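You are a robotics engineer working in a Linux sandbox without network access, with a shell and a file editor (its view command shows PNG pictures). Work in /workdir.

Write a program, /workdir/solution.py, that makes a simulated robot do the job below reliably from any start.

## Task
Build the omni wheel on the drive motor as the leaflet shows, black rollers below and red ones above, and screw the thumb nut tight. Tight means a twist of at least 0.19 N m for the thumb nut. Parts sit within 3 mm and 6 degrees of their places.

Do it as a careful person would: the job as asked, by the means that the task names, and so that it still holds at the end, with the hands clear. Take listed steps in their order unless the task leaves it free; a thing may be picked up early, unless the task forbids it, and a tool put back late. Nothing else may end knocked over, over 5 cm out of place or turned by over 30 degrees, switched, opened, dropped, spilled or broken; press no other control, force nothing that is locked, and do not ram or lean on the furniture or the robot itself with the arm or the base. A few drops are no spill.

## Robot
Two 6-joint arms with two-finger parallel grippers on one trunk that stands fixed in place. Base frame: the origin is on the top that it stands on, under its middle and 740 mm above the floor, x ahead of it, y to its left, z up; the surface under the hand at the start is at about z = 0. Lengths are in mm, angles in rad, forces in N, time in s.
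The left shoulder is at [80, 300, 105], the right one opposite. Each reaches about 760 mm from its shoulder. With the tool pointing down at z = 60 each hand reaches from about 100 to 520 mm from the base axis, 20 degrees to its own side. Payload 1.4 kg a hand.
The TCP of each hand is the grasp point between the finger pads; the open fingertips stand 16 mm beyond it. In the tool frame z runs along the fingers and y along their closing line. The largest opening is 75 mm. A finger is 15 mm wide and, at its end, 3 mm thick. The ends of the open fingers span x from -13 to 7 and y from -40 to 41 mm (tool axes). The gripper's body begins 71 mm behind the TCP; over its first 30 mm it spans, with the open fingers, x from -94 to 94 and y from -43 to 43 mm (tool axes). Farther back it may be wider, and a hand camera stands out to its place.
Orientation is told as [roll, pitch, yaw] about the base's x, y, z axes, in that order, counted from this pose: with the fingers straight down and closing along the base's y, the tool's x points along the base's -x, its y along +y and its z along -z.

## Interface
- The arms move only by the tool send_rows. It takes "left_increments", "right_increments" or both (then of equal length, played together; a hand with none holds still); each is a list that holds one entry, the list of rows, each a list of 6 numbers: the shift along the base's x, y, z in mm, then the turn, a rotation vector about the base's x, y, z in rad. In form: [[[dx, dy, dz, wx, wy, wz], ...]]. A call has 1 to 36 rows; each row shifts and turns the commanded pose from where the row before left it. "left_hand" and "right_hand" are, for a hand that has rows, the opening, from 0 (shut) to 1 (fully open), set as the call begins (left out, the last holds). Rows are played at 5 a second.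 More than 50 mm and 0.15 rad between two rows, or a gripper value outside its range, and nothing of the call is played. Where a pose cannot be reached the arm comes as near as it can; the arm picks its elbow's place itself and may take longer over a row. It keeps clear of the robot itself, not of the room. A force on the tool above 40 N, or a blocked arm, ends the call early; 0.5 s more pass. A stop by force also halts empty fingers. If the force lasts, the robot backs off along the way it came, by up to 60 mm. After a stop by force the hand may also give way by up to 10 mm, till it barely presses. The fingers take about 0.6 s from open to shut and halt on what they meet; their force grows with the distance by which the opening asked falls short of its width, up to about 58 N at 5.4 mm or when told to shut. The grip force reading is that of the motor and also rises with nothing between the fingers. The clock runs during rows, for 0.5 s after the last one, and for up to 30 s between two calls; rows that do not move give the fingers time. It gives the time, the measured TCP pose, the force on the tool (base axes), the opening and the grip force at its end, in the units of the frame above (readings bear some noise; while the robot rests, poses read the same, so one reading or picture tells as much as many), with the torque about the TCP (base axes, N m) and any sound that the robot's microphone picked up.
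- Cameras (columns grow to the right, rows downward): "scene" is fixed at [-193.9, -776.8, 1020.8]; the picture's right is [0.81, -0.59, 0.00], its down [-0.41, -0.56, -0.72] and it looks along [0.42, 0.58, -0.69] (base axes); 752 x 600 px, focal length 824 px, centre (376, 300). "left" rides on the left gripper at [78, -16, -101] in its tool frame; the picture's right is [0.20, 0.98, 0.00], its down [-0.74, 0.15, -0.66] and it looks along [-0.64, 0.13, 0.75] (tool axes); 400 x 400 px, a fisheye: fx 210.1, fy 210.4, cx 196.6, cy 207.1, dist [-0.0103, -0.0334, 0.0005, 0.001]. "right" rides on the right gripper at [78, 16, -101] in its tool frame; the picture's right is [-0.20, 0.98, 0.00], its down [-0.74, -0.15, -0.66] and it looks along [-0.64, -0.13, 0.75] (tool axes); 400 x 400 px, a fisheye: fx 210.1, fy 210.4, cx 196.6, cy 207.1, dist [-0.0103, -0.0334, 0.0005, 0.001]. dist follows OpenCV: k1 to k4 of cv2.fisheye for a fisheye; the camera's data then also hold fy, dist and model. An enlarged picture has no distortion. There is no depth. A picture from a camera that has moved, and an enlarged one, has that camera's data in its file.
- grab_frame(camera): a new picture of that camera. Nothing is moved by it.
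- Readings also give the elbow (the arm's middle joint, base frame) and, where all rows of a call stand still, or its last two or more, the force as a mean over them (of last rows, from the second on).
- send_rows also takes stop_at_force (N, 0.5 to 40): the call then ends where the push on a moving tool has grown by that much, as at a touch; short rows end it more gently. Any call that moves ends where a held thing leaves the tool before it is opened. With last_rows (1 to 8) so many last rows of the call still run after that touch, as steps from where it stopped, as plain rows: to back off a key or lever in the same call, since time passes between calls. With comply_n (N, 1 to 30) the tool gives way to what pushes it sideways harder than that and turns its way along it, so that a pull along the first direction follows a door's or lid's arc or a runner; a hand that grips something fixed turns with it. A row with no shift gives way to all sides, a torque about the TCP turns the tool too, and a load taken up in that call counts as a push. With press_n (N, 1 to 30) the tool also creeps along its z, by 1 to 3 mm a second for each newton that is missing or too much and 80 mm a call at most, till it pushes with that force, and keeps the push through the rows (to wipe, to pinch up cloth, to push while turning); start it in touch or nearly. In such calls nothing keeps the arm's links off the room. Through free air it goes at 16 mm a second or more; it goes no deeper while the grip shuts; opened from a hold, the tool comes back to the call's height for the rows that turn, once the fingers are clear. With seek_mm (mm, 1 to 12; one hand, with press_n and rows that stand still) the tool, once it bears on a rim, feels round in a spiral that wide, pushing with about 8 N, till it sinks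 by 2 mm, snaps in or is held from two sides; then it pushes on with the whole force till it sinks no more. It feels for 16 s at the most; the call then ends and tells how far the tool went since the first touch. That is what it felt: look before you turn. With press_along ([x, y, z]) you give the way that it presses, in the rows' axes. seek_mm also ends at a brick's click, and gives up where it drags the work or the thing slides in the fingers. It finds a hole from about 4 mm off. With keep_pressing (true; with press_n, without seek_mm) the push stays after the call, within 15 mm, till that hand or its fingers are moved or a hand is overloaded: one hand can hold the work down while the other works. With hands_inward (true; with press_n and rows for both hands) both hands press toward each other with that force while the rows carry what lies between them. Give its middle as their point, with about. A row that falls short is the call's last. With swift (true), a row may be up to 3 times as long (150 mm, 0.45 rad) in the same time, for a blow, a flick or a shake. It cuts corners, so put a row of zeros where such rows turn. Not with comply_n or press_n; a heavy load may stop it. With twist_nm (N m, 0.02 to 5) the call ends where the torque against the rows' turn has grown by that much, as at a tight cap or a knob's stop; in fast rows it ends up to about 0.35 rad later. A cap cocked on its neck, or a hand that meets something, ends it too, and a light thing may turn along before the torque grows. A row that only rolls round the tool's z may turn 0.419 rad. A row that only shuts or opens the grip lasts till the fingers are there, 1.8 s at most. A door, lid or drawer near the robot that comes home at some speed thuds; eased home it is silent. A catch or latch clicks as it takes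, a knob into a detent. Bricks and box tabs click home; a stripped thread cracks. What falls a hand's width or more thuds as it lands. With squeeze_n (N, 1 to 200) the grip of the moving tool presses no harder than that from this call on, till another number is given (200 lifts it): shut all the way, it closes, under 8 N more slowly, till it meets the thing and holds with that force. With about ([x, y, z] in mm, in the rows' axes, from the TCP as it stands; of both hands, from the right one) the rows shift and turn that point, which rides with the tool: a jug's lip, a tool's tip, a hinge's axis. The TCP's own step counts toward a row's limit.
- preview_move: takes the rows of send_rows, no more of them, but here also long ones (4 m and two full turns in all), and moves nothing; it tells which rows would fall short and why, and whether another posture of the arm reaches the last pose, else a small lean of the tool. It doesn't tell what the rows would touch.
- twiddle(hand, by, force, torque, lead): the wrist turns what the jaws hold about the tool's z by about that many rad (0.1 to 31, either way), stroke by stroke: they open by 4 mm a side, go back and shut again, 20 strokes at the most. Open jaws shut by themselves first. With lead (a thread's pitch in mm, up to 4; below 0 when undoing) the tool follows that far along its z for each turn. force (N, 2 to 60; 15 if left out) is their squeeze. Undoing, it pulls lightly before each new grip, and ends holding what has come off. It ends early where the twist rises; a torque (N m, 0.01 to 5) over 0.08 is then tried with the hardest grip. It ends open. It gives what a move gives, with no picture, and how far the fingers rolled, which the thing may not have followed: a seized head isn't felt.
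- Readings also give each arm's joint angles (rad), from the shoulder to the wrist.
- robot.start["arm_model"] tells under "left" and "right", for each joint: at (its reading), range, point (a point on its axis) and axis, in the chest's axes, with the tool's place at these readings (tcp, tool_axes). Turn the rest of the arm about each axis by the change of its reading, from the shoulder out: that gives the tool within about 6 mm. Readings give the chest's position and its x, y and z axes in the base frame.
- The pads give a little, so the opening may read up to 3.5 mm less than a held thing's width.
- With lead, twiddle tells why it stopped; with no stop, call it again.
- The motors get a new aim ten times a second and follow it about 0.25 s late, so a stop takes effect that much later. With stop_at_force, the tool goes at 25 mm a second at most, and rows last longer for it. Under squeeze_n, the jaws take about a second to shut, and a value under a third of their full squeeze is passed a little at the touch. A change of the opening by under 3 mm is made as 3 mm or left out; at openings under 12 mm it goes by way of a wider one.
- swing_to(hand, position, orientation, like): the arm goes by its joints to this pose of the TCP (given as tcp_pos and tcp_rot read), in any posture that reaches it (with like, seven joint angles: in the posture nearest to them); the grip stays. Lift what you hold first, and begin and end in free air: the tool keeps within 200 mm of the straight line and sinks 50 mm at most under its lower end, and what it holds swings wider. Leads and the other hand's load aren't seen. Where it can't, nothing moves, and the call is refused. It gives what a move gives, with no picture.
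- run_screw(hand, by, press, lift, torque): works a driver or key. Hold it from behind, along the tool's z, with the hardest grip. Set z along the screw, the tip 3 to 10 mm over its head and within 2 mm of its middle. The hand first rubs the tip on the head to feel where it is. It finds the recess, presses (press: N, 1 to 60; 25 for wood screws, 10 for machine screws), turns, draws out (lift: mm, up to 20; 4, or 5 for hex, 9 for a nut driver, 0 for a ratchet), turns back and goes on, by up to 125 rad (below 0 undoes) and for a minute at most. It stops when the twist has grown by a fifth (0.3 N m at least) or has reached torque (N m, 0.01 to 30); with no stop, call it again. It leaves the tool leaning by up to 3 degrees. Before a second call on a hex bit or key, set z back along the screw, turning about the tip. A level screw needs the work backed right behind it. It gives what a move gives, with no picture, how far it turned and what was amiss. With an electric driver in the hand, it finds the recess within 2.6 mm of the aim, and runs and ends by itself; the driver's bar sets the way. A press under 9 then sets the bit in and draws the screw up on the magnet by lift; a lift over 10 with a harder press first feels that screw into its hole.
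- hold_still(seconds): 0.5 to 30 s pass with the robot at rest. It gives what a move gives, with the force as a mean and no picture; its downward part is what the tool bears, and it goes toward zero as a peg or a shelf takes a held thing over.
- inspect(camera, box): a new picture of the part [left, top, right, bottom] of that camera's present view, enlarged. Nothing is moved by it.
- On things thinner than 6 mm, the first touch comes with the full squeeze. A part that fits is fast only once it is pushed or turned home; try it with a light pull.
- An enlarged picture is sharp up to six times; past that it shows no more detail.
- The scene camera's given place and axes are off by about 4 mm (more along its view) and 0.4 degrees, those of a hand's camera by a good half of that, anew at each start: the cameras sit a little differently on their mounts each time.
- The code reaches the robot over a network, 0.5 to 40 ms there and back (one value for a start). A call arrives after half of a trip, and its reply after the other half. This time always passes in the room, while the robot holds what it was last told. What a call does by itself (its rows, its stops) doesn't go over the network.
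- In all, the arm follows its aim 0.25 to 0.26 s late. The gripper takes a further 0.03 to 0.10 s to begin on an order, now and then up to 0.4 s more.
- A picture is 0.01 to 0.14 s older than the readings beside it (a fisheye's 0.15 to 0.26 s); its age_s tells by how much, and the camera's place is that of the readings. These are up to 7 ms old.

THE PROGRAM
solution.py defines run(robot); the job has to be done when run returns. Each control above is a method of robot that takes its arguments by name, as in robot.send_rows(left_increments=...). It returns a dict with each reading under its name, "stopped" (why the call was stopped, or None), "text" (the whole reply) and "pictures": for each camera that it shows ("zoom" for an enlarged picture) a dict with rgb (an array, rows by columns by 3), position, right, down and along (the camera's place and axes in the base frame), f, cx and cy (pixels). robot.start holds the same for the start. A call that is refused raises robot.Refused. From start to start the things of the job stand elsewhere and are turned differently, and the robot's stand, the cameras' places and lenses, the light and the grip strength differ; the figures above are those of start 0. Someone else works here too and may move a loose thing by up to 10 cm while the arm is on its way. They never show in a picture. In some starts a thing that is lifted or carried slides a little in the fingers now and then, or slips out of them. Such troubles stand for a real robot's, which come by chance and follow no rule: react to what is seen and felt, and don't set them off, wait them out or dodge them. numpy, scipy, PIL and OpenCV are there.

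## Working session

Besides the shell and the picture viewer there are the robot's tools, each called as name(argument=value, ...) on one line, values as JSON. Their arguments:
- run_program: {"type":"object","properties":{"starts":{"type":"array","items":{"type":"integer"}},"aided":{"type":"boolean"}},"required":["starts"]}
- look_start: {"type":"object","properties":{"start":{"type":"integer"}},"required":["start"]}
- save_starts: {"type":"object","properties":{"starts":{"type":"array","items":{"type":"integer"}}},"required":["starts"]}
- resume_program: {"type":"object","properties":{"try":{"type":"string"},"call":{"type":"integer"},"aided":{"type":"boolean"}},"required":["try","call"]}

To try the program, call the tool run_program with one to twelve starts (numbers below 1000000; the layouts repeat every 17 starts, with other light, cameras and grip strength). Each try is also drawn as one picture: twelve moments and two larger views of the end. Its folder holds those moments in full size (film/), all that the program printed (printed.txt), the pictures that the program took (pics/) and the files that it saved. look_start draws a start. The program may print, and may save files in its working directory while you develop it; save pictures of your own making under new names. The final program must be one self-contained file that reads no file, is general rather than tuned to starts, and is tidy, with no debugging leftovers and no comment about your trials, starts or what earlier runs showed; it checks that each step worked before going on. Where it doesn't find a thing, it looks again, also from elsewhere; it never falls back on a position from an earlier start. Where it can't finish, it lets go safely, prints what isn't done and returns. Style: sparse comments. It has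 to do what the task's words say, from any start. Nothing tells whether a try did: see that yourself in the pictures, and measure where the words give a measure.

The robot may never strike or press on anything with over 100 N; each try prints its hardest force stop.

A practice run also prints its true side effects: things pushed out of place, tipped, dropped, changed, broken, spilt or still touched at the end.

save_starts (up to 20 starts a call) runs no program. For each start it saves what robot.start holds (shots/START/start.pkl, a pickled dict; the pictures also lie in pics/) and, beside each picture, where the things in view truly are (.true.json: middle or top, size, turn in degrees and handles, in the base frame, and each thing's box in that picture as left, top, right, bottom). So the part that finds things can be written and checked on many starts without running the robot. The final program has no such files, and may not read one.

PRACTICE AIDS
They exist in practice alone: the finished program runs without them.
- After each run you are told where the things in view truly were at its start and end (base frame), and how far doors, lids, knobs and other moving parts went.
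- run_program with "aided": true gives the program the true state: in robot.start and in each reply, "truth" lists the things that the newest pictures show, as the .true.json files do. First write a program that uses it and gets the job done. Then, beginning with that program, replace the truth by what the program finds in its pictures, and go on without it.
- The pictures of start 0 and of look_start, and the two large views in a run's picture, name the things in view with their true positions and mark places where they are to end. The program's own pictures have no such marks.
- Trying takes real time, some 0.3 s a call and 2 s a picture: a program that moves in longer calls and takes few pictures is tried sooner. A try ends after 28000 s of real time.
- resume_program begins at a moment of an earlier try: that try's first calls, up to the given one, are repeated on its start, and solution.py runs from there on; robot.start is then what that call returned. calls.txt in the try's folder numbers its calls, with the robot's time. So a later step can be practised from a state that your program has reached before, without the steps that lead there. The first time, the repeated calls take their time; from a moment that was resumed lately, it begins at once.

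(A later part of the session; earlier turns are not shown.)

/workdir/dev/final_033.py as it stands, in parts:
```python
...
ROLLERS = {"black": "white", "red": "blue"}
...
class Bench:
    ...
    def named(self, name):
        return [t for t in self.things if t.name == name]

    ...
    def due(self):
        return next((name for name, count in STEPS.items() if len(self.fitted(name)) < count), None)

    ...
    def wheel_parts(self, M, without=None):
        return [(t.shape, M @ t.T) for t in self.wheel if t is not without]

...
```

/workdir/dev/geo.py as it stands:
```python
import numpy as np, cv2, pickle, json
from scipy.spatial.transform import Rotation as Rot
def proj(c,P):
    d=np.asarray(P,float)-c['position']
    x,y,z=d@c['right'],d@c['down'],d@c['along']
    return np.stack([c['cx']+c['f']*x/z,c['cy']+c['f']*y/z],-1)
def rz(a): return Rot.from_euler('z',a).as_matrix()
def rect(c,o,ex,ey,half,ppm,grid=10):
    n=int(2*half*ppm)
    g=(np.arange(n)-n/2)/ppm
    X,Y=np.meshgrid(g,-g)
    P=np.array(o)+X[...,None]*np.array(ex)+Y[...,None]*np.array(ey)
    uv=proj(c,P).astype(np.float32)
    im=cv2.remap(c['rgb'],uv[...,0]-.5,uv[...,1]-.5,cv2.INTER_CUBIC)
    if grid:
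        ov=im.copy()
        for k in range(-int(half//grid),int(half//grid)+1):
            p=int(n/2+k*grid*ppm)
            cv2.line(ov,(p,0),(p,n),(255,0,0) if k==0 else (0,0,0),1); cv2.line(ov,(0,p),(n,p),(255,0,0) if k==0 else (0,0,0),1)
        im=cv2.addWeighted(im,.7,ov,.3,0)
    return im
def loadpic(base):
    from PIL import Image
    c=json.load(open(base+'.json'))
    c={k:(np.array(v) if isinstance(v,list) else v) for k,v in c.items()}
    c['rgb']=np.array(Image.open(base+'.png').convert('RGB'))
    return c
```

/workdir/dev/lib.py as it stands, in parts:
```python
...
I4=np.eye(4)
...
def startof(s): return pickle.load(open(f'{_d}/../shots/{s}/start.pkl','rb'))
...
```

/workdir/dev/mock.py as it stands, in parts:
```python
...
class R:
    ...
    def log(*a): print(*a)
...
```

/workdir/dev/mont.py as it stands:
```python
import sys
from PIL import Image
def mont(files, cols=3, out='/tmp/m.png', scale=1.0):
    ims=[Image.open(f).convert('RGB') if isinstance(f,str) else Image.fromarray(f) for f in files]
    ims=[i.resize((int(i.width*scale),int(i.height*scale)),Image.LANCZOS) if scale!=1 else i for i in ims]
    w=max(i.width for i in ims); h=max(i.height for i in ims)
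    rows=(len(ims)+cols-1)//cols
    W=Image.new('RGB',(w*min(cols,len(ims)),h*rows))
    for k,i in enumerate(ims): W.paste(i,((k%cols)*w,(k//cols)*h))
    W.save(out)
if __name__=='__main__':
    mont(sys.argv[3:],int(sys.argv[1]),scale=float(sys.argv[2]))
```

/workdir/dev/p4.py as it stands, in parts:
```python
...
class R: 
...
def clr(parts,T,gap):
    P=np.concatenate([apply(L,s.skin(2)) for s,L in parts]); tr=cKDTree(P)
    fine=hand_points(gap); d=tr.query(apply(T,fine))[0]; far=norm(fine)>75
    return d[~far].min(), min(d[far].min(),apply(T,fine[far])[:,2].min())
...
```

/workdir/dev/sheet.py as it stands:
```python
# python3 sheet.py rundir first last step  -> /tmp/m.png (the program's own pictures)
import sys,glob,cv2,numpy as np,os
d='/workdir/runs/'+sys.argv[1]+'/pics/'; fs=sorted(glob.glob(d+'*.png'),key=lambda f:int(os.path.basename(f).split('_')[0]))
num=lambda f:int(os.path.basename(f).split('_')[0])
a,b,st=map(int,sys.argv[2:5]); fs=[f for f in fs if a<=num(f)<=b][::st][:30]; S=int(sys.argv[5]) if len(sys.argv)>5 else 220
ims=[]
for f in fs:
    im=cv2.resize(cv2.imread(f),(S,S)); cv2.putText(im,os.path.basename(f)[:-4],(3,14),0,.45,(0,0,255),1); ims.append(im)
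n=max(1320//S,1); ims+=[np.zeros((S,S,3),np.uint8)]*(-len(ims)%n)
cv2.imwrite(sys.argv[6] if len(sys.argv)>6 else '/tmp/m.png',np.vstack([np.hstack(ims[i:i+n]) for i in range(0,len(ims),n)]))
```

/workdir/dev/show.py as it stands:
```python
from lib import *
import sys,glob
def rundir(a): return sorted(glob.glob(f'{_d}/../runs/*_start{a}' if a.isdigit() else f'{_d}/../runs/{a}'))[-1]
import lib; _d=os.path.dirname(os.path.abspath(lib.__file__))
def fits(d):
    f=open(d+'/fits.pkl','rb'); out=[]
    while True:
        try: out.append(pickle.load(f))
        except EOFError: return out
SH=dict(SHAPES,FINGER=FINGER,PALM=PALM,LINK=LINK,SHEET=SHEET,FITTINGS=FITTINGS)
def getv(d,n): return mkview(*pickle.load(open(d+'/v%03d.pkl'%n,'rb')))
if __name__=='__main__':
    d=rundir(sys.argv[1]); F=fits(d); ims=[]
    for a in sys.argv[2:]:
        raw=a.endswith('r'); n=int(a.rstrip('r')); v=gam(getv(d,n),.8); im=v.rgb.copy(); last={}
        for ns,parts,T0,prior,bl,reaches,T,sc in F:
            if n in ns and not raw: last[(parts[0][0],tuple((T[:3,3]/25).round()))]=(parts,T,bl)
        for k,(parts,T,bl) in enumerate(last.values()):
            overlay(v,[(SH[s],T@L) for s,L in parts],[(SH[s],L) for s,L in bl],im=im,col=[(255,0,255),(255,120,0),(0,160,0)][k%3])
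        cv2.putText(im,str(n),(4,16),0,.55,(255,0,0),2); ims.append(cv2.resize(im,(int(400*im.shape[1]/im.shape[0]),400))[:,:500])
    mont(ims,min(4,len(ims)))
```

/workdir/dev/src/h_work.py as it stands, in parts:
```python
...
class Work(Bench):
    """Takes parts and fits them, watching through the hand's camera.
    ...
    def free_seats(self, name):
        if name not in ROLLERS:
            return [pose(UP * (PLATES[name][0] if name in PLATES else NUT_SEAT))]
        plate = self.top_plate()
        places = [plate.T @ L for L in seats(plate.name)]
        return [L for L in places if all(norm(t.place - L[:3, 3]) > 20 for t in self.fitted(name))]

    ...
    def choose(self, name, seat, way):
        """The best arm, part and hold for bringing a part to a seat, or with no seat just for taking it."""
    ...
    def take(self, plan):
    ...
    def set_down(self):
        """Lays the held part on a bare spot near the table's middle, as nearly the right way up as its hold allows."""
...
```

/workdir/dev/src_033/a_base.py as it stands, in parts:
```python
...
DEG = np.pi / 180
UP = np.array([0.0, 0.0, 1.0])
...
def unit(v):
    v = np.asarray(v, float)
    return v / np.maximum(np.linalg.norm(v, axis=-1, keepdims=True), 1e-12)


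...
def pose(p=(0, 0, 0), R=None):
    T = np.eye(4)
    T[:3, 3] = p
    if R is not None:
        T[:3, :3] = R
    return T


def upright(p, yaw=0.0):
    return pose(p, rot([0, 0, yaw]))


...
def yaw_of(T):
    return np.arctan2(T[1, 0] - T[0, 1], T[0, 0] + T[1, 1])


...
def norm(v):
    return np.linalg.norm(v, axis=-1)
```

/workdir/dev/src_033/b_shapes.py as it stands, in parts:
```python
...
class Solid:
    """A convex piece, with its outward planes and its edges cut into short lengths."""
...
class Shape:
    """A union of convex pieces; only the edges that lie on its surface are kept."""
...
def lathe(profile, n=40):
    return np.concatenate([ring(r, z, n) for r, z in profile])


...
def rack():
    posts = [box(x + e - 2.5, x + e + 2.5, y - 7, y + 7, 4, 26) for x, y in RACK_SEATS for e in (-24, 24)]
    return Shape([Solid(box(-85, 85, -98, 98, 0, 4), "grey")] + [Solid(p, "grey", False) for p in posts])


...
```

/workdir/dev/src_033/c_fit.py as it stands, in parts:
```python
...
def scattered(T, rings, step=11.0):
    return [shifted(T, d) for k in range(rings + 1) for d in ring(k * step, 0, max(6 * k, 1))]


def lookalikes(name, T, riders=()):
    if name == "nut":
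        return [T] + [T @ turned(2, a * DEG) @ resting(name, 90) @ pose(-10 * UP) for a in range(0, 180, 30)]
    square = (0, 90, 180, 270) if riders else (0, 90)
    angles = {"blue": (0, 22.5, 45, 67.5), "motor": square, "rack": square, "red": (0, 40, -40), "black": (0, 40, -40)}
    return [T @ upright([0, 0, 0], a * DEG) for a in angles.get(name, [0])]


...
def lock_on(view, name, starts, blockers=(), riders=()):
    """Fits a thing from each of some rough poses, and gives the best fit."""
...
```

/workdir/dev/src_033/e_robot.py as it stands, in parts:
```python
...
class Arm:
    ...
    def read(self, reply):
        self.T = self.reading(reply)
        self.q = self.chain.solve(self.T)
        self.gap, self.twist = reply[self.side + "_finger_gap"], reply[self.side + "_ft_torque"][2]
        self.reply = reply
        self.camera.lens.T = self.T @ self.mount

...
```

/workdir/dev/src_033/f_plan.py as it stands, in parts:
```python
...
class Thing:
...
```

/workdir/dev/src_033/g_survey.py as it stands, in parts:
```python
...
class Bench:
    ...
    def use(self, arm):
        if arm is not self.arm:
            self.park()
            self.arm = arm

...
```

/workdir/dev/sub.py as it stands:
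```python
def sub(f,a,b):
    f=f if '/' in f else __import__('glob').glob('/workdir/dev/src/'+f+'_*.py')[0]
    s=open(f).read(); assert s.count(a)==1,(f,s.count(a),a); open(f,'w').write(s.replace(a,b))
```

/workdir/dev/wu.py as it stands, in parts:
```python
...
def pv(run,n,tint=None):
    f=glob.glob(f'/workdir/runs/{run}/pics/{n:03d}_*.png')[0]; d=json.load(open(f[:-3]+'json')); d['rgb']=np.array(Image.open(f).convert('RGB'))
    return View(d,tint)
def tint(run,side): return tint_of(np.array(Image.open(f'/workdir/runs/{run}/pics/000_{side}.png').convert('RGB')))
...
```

View /tmp/a.png

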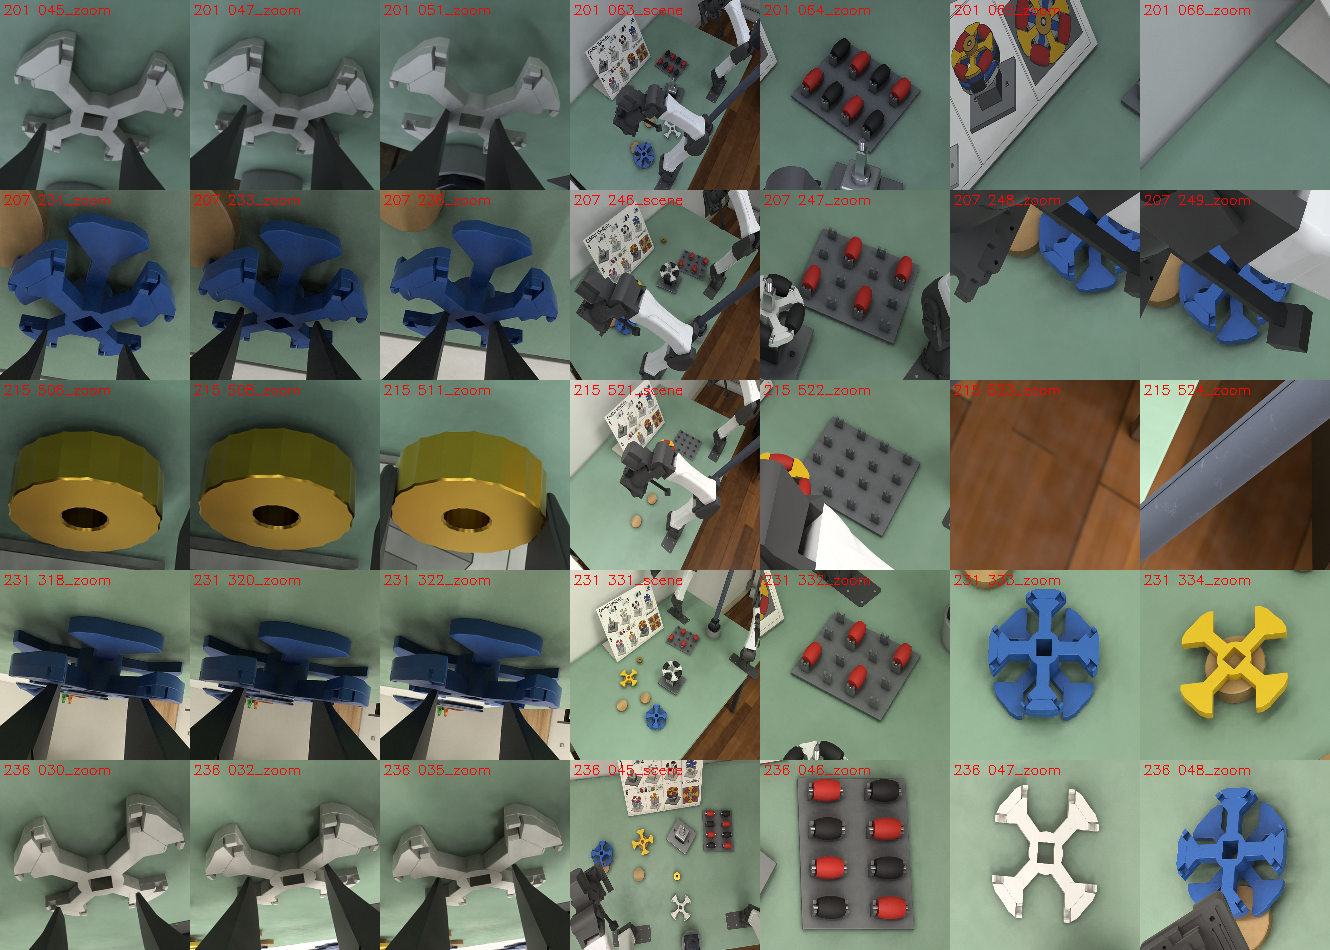

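View /tmp/b.png

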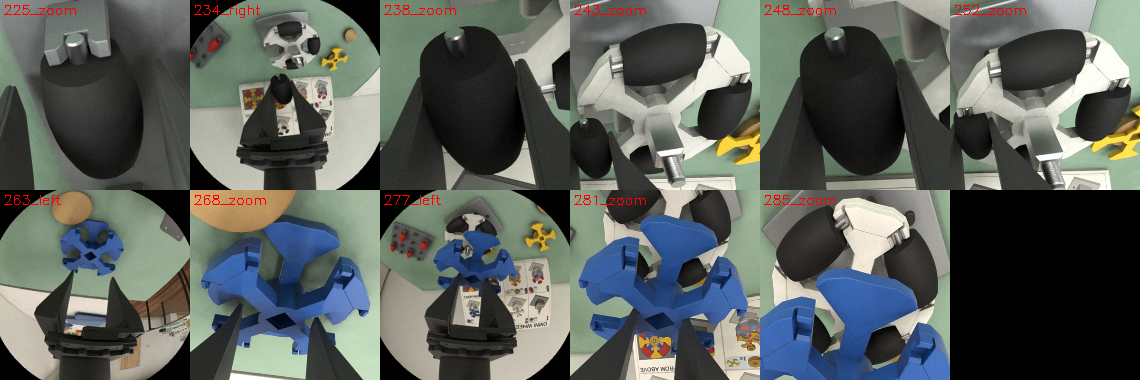

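```bash
cd /workdir/dev; cat > rm2.py <<'EOF'
from lib import *
import sys
exec(open('p4.py').read().split('for s in map')[0])
r=R(); r.start=startof(10); w=Work(r); w.motor=upright([481,47,0],103*DEG); base=list(w.things)
for lee in (0,3,6):
  for a in w.arms: a.leeway=lee
  for name,p,yaw in (('blue',[694,124,0],43),('yellow',[666,-149,14],-172)):
    foot=np.array([80,300*np.sign(p[1]),0]); u=unit((p-foot)*[1,1,0]); row=[]
    for d in range(-10,51,5):
        w.things=base+[Thing(name,upright(p+d*u,yaw*DEG))]; pl=w.choose(name,None,name)
        row.append('%d:%s'%(d,'%.0f'%(np.arccos(-pl.tool[2,2])/DEG) if pl.arm else '-'))
    print(lee,name,*row)
EOF
python3 rm2.py; cat > rm3.py <<'EOF'
from wu import *
run='034_start231'; t=tint(run,'scene')
for n in range(14,30):
    fs=glob.glob(f'/workdir/runs/{run}/pics/{n:03d}_*.png')
    if not fs: continue
    v=pv(run,n,t); v.fixed=True
    if v.k is not None or norm(v.eye)<800: continue
    f=lock_on(v,'blue',[S for L in lookalikes('blue',upright([694,124,0],43*DEG)) for S in scattered(L,2)])
    if f.merit>.5: print(n,round(f.merit,2),f.T[:3,3],yaw_of(f.T)/DEG)
EOF
python3 rm3.py; python3 sheet.py 034_start231 283 320 1 165 /tmp/a.png
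```

```text
0 blue -10:50 -5:50 0:50 5:50 10:50 15:55 20:55 25:55 30:55 35:- 40:- 45:- 50:-
0 yellow -10:50 -5:50 0:50 5:50 10:55 15:55 20:55 25:55 30:- 35:- 40:- 45:- 50:-
3 blue -10:50 -5:50 0:50 5:50 10:50 15:55 20:55 25:55 30:55 35:- 40:- 45:- 50:-
3 yellow -10:50 -5:50 0:50 5:50 10:55 15:55 20:55 25:55 30:- 35:- 40:- 45:- 50:-
6 blue -10:50 -5:50 0:50 5:50 10:50 15:55 20:55 25:55 30:55 35:- 40:- 45:- 50:-
6 yellow -10:50 -5:50 0:50 5:50 10:55 15:55 20:55 25:55 30:- 35:- 40:- 45:- 50:-
17 0.8 [683.06 121.72  -2.9 ] 43.19426552307551
21 0.87 [682.98 121.65  -2.82] 43.139525184092854
```

View /tmp/a.png

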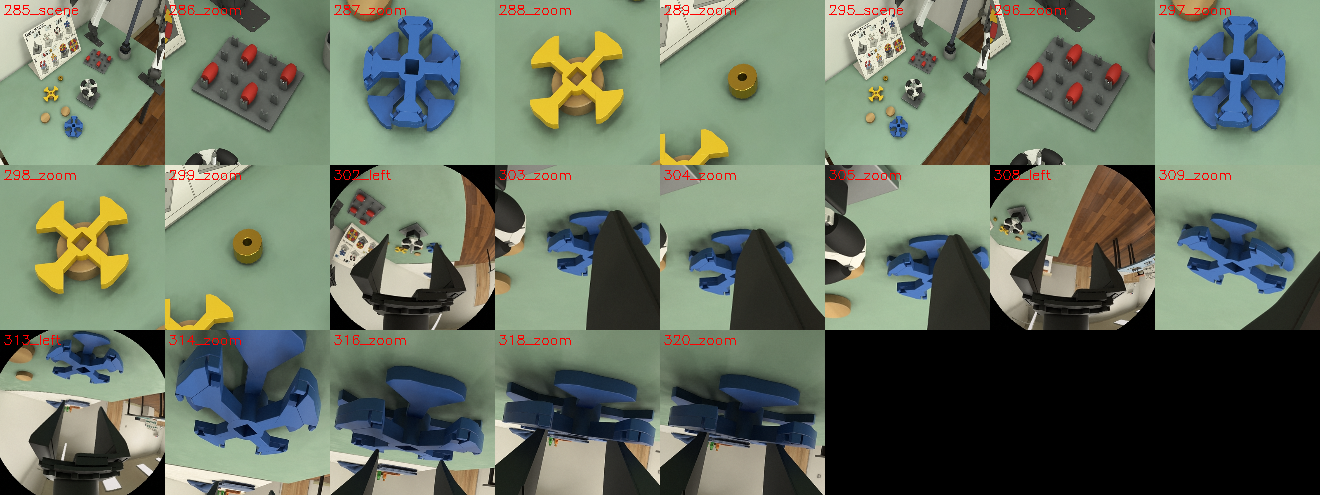

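```bash
cd /workdir/dev; cat > rm4.py <<'EOF'
from lib import *
import sys
exec(open('p4.py').read().split('for s in map')[0])
r=R(); r.start=startof(10); w=Work(r); base=list(w.things)
w.wheel.append(Thing('white',pose(80*UP))); w.wheel+=[Thing('black',L) for L in w.free_seats('black')]
print('rows: blue estimate; cols: motor shifts')
shifts=[(0,0),(10,0),(-10,0),(0,10),(0,-10),(10,10),(-10,-10),(15,15)]
for p in ([694,124,0],[683,122,0],[683,122,-3],[675,115,0],[694,110,0],[705,124,0]):
  for yaw in (39,43,47):
    row=[]
    for d in shifts:
        w.motor=upright([481+d[0],47+d[1],0],103*DEG)
        w.things=base+[Thing('blue',upright(p,yaw*DEG)),Thing('yellow',upright([666,-149,14],-172*DEG))]; pl=w.choose('blue',None,'blue')
        row.append('%s%.0f/%4.1f'%(pl.arm.side[0],np.arccos(-pl.tool[2,2])/DEG,pl.cost) if pl.arm else '    -   ')
    print(p,yaw,*row,flush=True)
EOF
timeout 550 python3 rm4.py
```

```text
rows: blue estimate; cols: motor shifts
[694, 124, 0] 39 l50/ 8.5 l50/10.7 l50/ 7.0 l50/11.1 l50/ 6.9 l50/14.1 l50/ 6.1     -   
[694, 124, 0] 43 l50/11.2 l50/14.3 l50/ 8.8 l55/14.2 l50/ 8.7     -    l50/ 7.2     -   
[694, 124, 0] 47 l55/13.5     -    l50/10.9 l55/15.3 l50/11.1     -    l50/ 9.0     -   
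[683, 122, 0] 39 l50/11.2 l50/13.5 l50/ 8.7 l45/14.7 l50/ 8.2     -    l50/ 6.8     -   
[683, 122, 0] 43 l55/15.3     -    l50/11.3     -    l50/11.2     -    l50/ 8.7     -   
[683, 122, 0] 47     -        -    l55/14.2     -    l50/14.2     -    l50/10.9     -   
[683, 122, -3] 39 l50/11.1 l50/13.4 l50/ 8.8     -    l50/ 8.2     -    l50/ 6.8     -   
[683, 122, -3] 43     -        -    l50/10.9     -    l50/11.1     -    l50/ 8.7     -   
[683, 122, -3] 47     -        -    l50/13.9     -        -        -    l50/10.4     -   
[675, 115, 0] 39     -        -    l45/11.9     -    l45/10.9     -    l45/ 9.0     -   
[675, 115, 0] 43     -        -        -        -        -        -    l45/12.5     -   
[675, 115, 0] 47     -        -        -        -        -        -        -        -   
[694, 110, 0] 39 l50/12.6 l55/15.6 l50/10.1 l55/15.1 l50/ 9.9     -    l50/ 8.0     -   
[694, 110, 0] 43 l55/14.8     -    l55/12.0     -    l50/12.7     -    l55/10.4     -   
[694, 110, 0] 47     -        -    l55/13.9     -    l55/14.2     -    l55/11.6     -   
[705, 124, 0] 39 l55/ 8.4 l50/10.0 l55/ 7.5 l55/ 9.7 l50/ 7.8 l55/12.3 l55/ 7.4 l55/15.0
[705, 124, 0] 43 l55/ 9.6 l55/12.1 l55/ 8.1 l55/11.3 l55/ 8.4 l55/13.9 l55/ 7.5     -   
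[705, 124, 0] 47 l55/11.0 l55/13.6 l55/ 8.9 l55/13.0 l55/ 9.5 l55/15.5 l55/ 8.1     -   
```

```bash
cd /workdir/dev
cat > rm5.py <<'EOF'
from lib import *
import sys
exec(open('p4.py').read().split('for s in map')[0])
for s in map(int,sys.argv[1:]):
    d=sorted(glob.glob('../runs/02[346]_start*')); d=[x for x in d if int(x.split('start')[1])%17==s and glob.glob(x+'/survey*.pkl')]
    if not d: print(s,'none'); continue
    for dd in d[:2]:
        M,th=pickle.load(open(sorted(glob.glob(dd+'/survey*.pkl'),key=lambda x:int(x.split('survey')[-1][:-4]))[0],'rb'))
        r=R(); r.start=startof(s); w=Work(r); w.motor=M; w.things=[Thing(n,T,n in ROLLERS) for n,T in th]; out=[]
        full=list(w.things)
        def ev(n):
            p=w.choose(n,None,n)
            if not p.arm: return '   -    '
            return '%s%4.1f/%2.0f'%(p.arm.side[0],p.cost,min(99,min(clr(w.wheel_parts(M),p.thing.T@p.turn@p.tool,54))))
        bare={n:ev(n) for n in ('blue','yellow','nut')}
        while w.due():
            n=w.due()
            if n in bare: out.append('%s %s > %s'%(n,bare[n],ev(n)))
            w.wheel.append(Thing(n,w.free_seats(n)[0]))
            if w.named(n): w.things.remove(w.named(n)[0])
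        print('%2d'%s,' | '.join(out),flush=True)
EOF
(python3 rm5.py 0 1 2 3 4 5 6 7 8 > /tmp/r1.txt & python3 rm5.py 9 10 11 12 13 14 15 16 > /tmp/r2.txt; wait); cat /tmp/r1.txt /tmp/r2.txt
```

```text
 0 blue l 0.0/80 > l 0.0/80 | yellow l 0.0/74 > l 0.0/74 | nut l 0.1/52 > l 0.1/74
 0 blue l 0.0/83 > l 0.0/83 | yellow l 0.0/77 > l 0.0/77 | nut l 0.2/71 > l 0.2/71
 1 blue l 0.0/93 > l 0.0/93 | yellow l 0.0/85 > l 0.0/67 | nut l 0.1/48 > l 0.1/35
 2 blue l 0.0/89 > l 0.0/89 | yellow l 0.0/80 > l 0.0/80 | nut l 0.0/23 > l 4.9/10
 3 blue l 0.0/93 > l 0.0/93 | yellow l 0.0/87 > l 0.0/75 | nut r 1.2/71 > r 1.2/71
 3 blue l 0.0/93 > l 0.0/93 | yellow l 0.0/87 > l 0.0/75 | nut r 1.2/71 > r 1.2/71
 4 blue l 0.0/89 > l 0.0/89 | yellow l 0.0/82 > l 0.0/82 | nut r 1.0/53 > r 1.0/44
 4 blue l 0.0/94 > l 0.0/94 | yellow l 0.0/87 > l 0.0/87 | nut l 0.8/40 > r 1.1/45
 5 blue l 0.0/92 > l 0.0/92 | yellow l 0.0/79 > l 0.0/79 | nut l 0.0/69 > l 0.0/69
 6 blue l 0.0/93 > l 0.0/93 | yellow l 0.0/84 > l 0.0/49 | nut l 1.0/48 > r 1.3/47
 6 blue l 0.0/88 > l 0.0/88 | yellow l 0.0/42 > l 0.0/47 | nut l 2.7/35 > r 3.2/28
 7 blue l 0.2/91 > l 0.2/91 | yellow l 0.0/42 > l 0.0/75 | nut l 0.1/31 > l 0.3/19
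 7 blue l 0.0/89 > l 0.0/89 | yellow l 0.0/54 > l 0.0/80 | nut l 0.1/38 > l 0.1/44
 8 blue l 0.0/84 > l 0.0/84 | yellow l 0.0/82 > l 0.0/82 | nut l 0.0/32 > l 0.0/32
 9 blue l 0.0/92 > l 0.0/92 | yellow l 0.0/70 > l 0.0/84 | nut l 0.1/26 > l 3.8/15
10 blue l 7.1/21 > l 8.5/21 | yellow r13.3/ 9 > r13.3/ 9 | nut r 1.1/74 > r 1.1/74
10 blue l 7.4/21 > l 8.7/ 9 | yellow r13.2/ 9 > r13.2/ 9 | nut r 1.1/74 > r 1.1/74
11 blue l 0.0/86 > l 0.0/86 | yellow l 0.0/79 > l 0.0/79 | nut l 0.0/59 > l 0.1/46
12 blue l 0.0/77 > l 0.0/77 | yellow l 0.0/71 > l 0.0/71 | nut l 0.2/39 > l 0.3/71
12 blue l 0.0/90 > l 0.0/90 | yellow l 0.0/84 > l 0.0/84 | nut l 0.1/72 > l 0.1/64
13 blue l 0.0/90 > l 0.0/90 | yellow l 0.0/74 > l 0.0/74 | nut l 0.7/42 > r 1.0/28
13 blue l 0.0/85 > l 0.0/85 | yellow l 0.0/81 > l 0.0/81 | nut l 0.6/45 > r 1.0/36
14 blue l 2.6/72 > l 2.6/72 | yellow l 0.0/79 > l 0.0/79 | nut l 1.0/49 > l 1.0/49
15 blue l 0.0/82 > l 0.0/82 | yellow l 0.0/75 > l 0.0/75 | nut l 0.0/69 > l 0.0/60
15 blue l 0.0/85 > l 0.0/85 | yellow l 0.0/79 > l 0.0/54 | nut l 0.0/69 > l 0.0/51
16 blue l 0.0/85 > l 0.0/85 | yellow l 0.0/59 > l 0.0/81 | nut r 1.7/60 > r 1.7/60
16 blue l 0.0/85 > l 0.0/85 | yellow l 0.0/59 > l 0.0/80 | nut r 1.6/71 > r 1.6/60
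```

```bash
cd /workdir/dev; cat > /tmp/ed.py <<'EOF'
from sub import sub
sub('b', '''    "rack": rack(),
''', '''    "wheel": Shape([Solid(lathe([(70, 75), (70, 130)], 24), None, False)]),
    "rack": rack(),
''')
sub('h', '''    def find_wheel(self):
''', '''    def make_way(self):
        """Moves the parts that the hand could no longer get at once the wheel has grown."""
        for name in ("blue", "yellow", "nut"):
            self.things.append(Thing("wheel", self.motor))
            barred = not self.choose(name, None, name).arm
            self.things.pop()
            if barred and (plan := self.choose(name, None, name)).arm:
                log('MAKE WAY', name, plan.cost, plan.arm.side)
                self.use(plan.arm)
                self.take(plan)
                self.set_down()

    def find_wheel(self):
''')
sub('h', '''        if self.arm.load and self.failures > 2:
            self.set_down()
        if not self.arm.load:
''', '''        if self.arm.load and (self.failures > 2 or self.arm.load.name != name):
            self.set_down()
        if not self.arm.load and name == "white" and self.failures < 5:
            self.make_way()
        if not self.arm.load:
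''')
EOF
PYTHONPATH=. python3 /tmp/ed.py; cat > rm6.py <<'EOF'
from lib import *
import sys
exec(open('p4.py').read().split('for s in map')[0])
rng=np.random.default_rng(0)
for s in map(int,sys.argv[1:]):
    d=sorted(glob.glob('../runs/02[346]_start*')); d=[x for x in d if int(x.split('start')[1])%17==s and glob.glob(x+'/survey*.pkl')]
    M,th=pickle.load(open(sorted(glob.glob(d[0]+'/survey*.pkl'),key=lambda x:int(x.split('survey')[-1][:-4]))[0],'rb')); out=[]; t0=time.time()
    for k in range(8):
        J=lambda: pose(np.r_[rng.normal(0,6*(k>0),2),0])
        r=R(); r.start=startof(s); w=Work(r); w.motor=J()@M; w.things=[Thing(n,(J() if n in('blue','yellow','nut') else I4)@T,n in ROLLERS) for n,T in th]
        got=[]; w.use=lambda a:0; w.take=lambda p:got.append('%s%.0f'%(p.thing.name,p.cost)); w.set_down=lambda:0
        w.make_way(); out.append('+'.join(got) or '-')
    print('%2d'%s,*out,'%.1fs'%((time.time()-t0)/8),flush=True)
EOF
(python3 rm6.py 0 1 2 3 4 5 6 7 8 > /tmp/r1.txt & python3 rm6.py 9 10 11 12 13 14 15 16 > /tmp/r2.txt; wait); cat /tmp/r1.txt /tmp/r2.txt; sed -n 30,70p mock.py
```

```text
 0 - - - - - - - - 0.2s
 1 - - - - - - - - 0.3s
 2 nut0 nut0 nut0 nut0 nut0 nut0 - nut0 0.9s
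 3 - - - - - - - - 0.1s
 4 - - - - - - - - 0.1s
 5 - - - - - - - - 0.1s
 6 - - - - - - - - 0.2s
 7 - - - - - - - - 0.4s
 8 - - - - - - - - 0.2s
 9 nut0 nut0 - nut0 nut0 - nut0 nut0 1.0s
10 - - - - - - - - 0.2s
11 - - - - - - - - 0.3s
12 - - - - - - - - 0.2s
13 - - - - - - - - 0.5s
14 - - - - - - - - 0.1s
15 - - - - - - - - 0.1s
16 - - - - - - - - 0.2s
    if prior is not None and prior[1] is ON_SHAFT:
        NZ[0]=max(NZ[0]-.5,127.5); T=shifted(T,(NZ[0]-T[2,3])*UP)
    return Fit(T,.9,300)
def lock_on(view,name,starts,*a): return Fit(starts[0],.9,300)
hunt=lambda *a,**k: []
def begin(self):
    W[0]=self; L=layout(s)
    for a in self.arms: a.follow([a.aloft(-25,320)])
    for n,T in L:
        if n=='motor': self.motor=T
        elif n in SHAPES: self.things.append(Thing(n,T,n in ROLLERS))
    if not self.named('rack'): self.things.append(Thing('rack',rackof(L)))
    if not self.named('leaflet'): self.things.append(Thing('leaflet',pose([2000,0,0])))
    if len(sys.argv)>2:
        while self.due()!=sys.argv[2]:
            n=self.due(); self.wheel.append(Thing(n,self.free_seats(n)[0])); self.things.remove(self.named(n)[0])
_b=begin
def begin(self):
    _b(self)
    if os.environ.get('FLIP'):
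        t=self.named('nut')[0]; r=np.random.default_rng(s)
        t.T=upright(t.place*[1,1,0],r.uniform(0,6.3))@resting('nut',180 if os.environ['FLIP']=='1' else 90)
Bench.begin=begin; Bench.survey=lambda self,d: None
if os.environ.get('V'):
    def log(*a): print(*a)
run(R()); print(s,dict(CALLS))
```

```bash
cd /workdir; cmp solution.py dev/final_033.py && echo same; wc solution.py; ls dev | head -100; diff -r dev/src dev/src_033 | head -100
```

```text
same
 1836 12294 91536 solution.py
build.py
c1.py
clr.py
col.py
d1.py
drop.py
e1.py
e2.py
e3.py
ed.py
ed1.py
exp
f1.py
final_032.py
final_033.py
fl.sh
geo.py
hb.py
hs.py
k1.py
kin.py
l1.py
l2.py
lib.py
m1.py
m2.py
m3.py
m4.py
m5.py
mock.py
mont.py
n10.py
n9.py
nb.py
nb2.py
nb3.py
ob.py
ob2.py
old_kin.py
p1.py
p10.py
p2.py
p3.py
p4.py
p5.py
p6.py
p7.py
p8.py
p9.py
pl.py
qs.py
rg.py
rm.py
rm2.py
rm3.py
rm4.py
rm5.py
rm6.py
s1.py
s2.py
s3.py
s4.py
sc.py
sheet.py
show.py
sp.py
sp2.py
sp3.py
src
src_021
src_022
src_023
src_024
src_026
src_027
src_028
src_030
src_031
src_032
src_033
src_ctx3
src_ctx4
src_ctx5
st.py
sub.py
t1.py
t10.py
t11.py
t2.py
t3.py
t4.py
t5.py
t6.py
t7.py
t8.py
t9.py
w1.py
w2.py
wu.py
wu2.py
diff -r dev/src/b_shapes.py dev/src_033/b_shapes.py
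195d194
<     "wheel": Shape([Solid(lathe([(70, 75), (70, 130)], 24), None, False)]),
diff -r dev/src/h_work.py dev/src_033/h_work.py
192,203d191
<     def make_way(self):
<         """Moves the parts that the hand could no longer get at once the wheel has grown."""
<         for name in ("blue", "yellow", "nut"):
<             self.things.append(Thing("wheel", self.motor))
<             barred = not self.choose(name, None, name).arm
<             self.things.pop()
<             if barred and (plan := self.choose(name, None, name)).arm:
<                 log('MAKE WAY', name, plan.cost, plan.arm.side)
<                 self.use(plan.arm)
<                 self.take(plan)
<                 self.set_down()
< 
483c471
<         if self.arm.load and (self.failures > 2 or self.arm.load.name != name):
---
>         if self.arm.load and self.failures > 2:
485,486d472
<         if not self.arm.load and name == "white" and self.failures < 5:
<             self.make_way()
```

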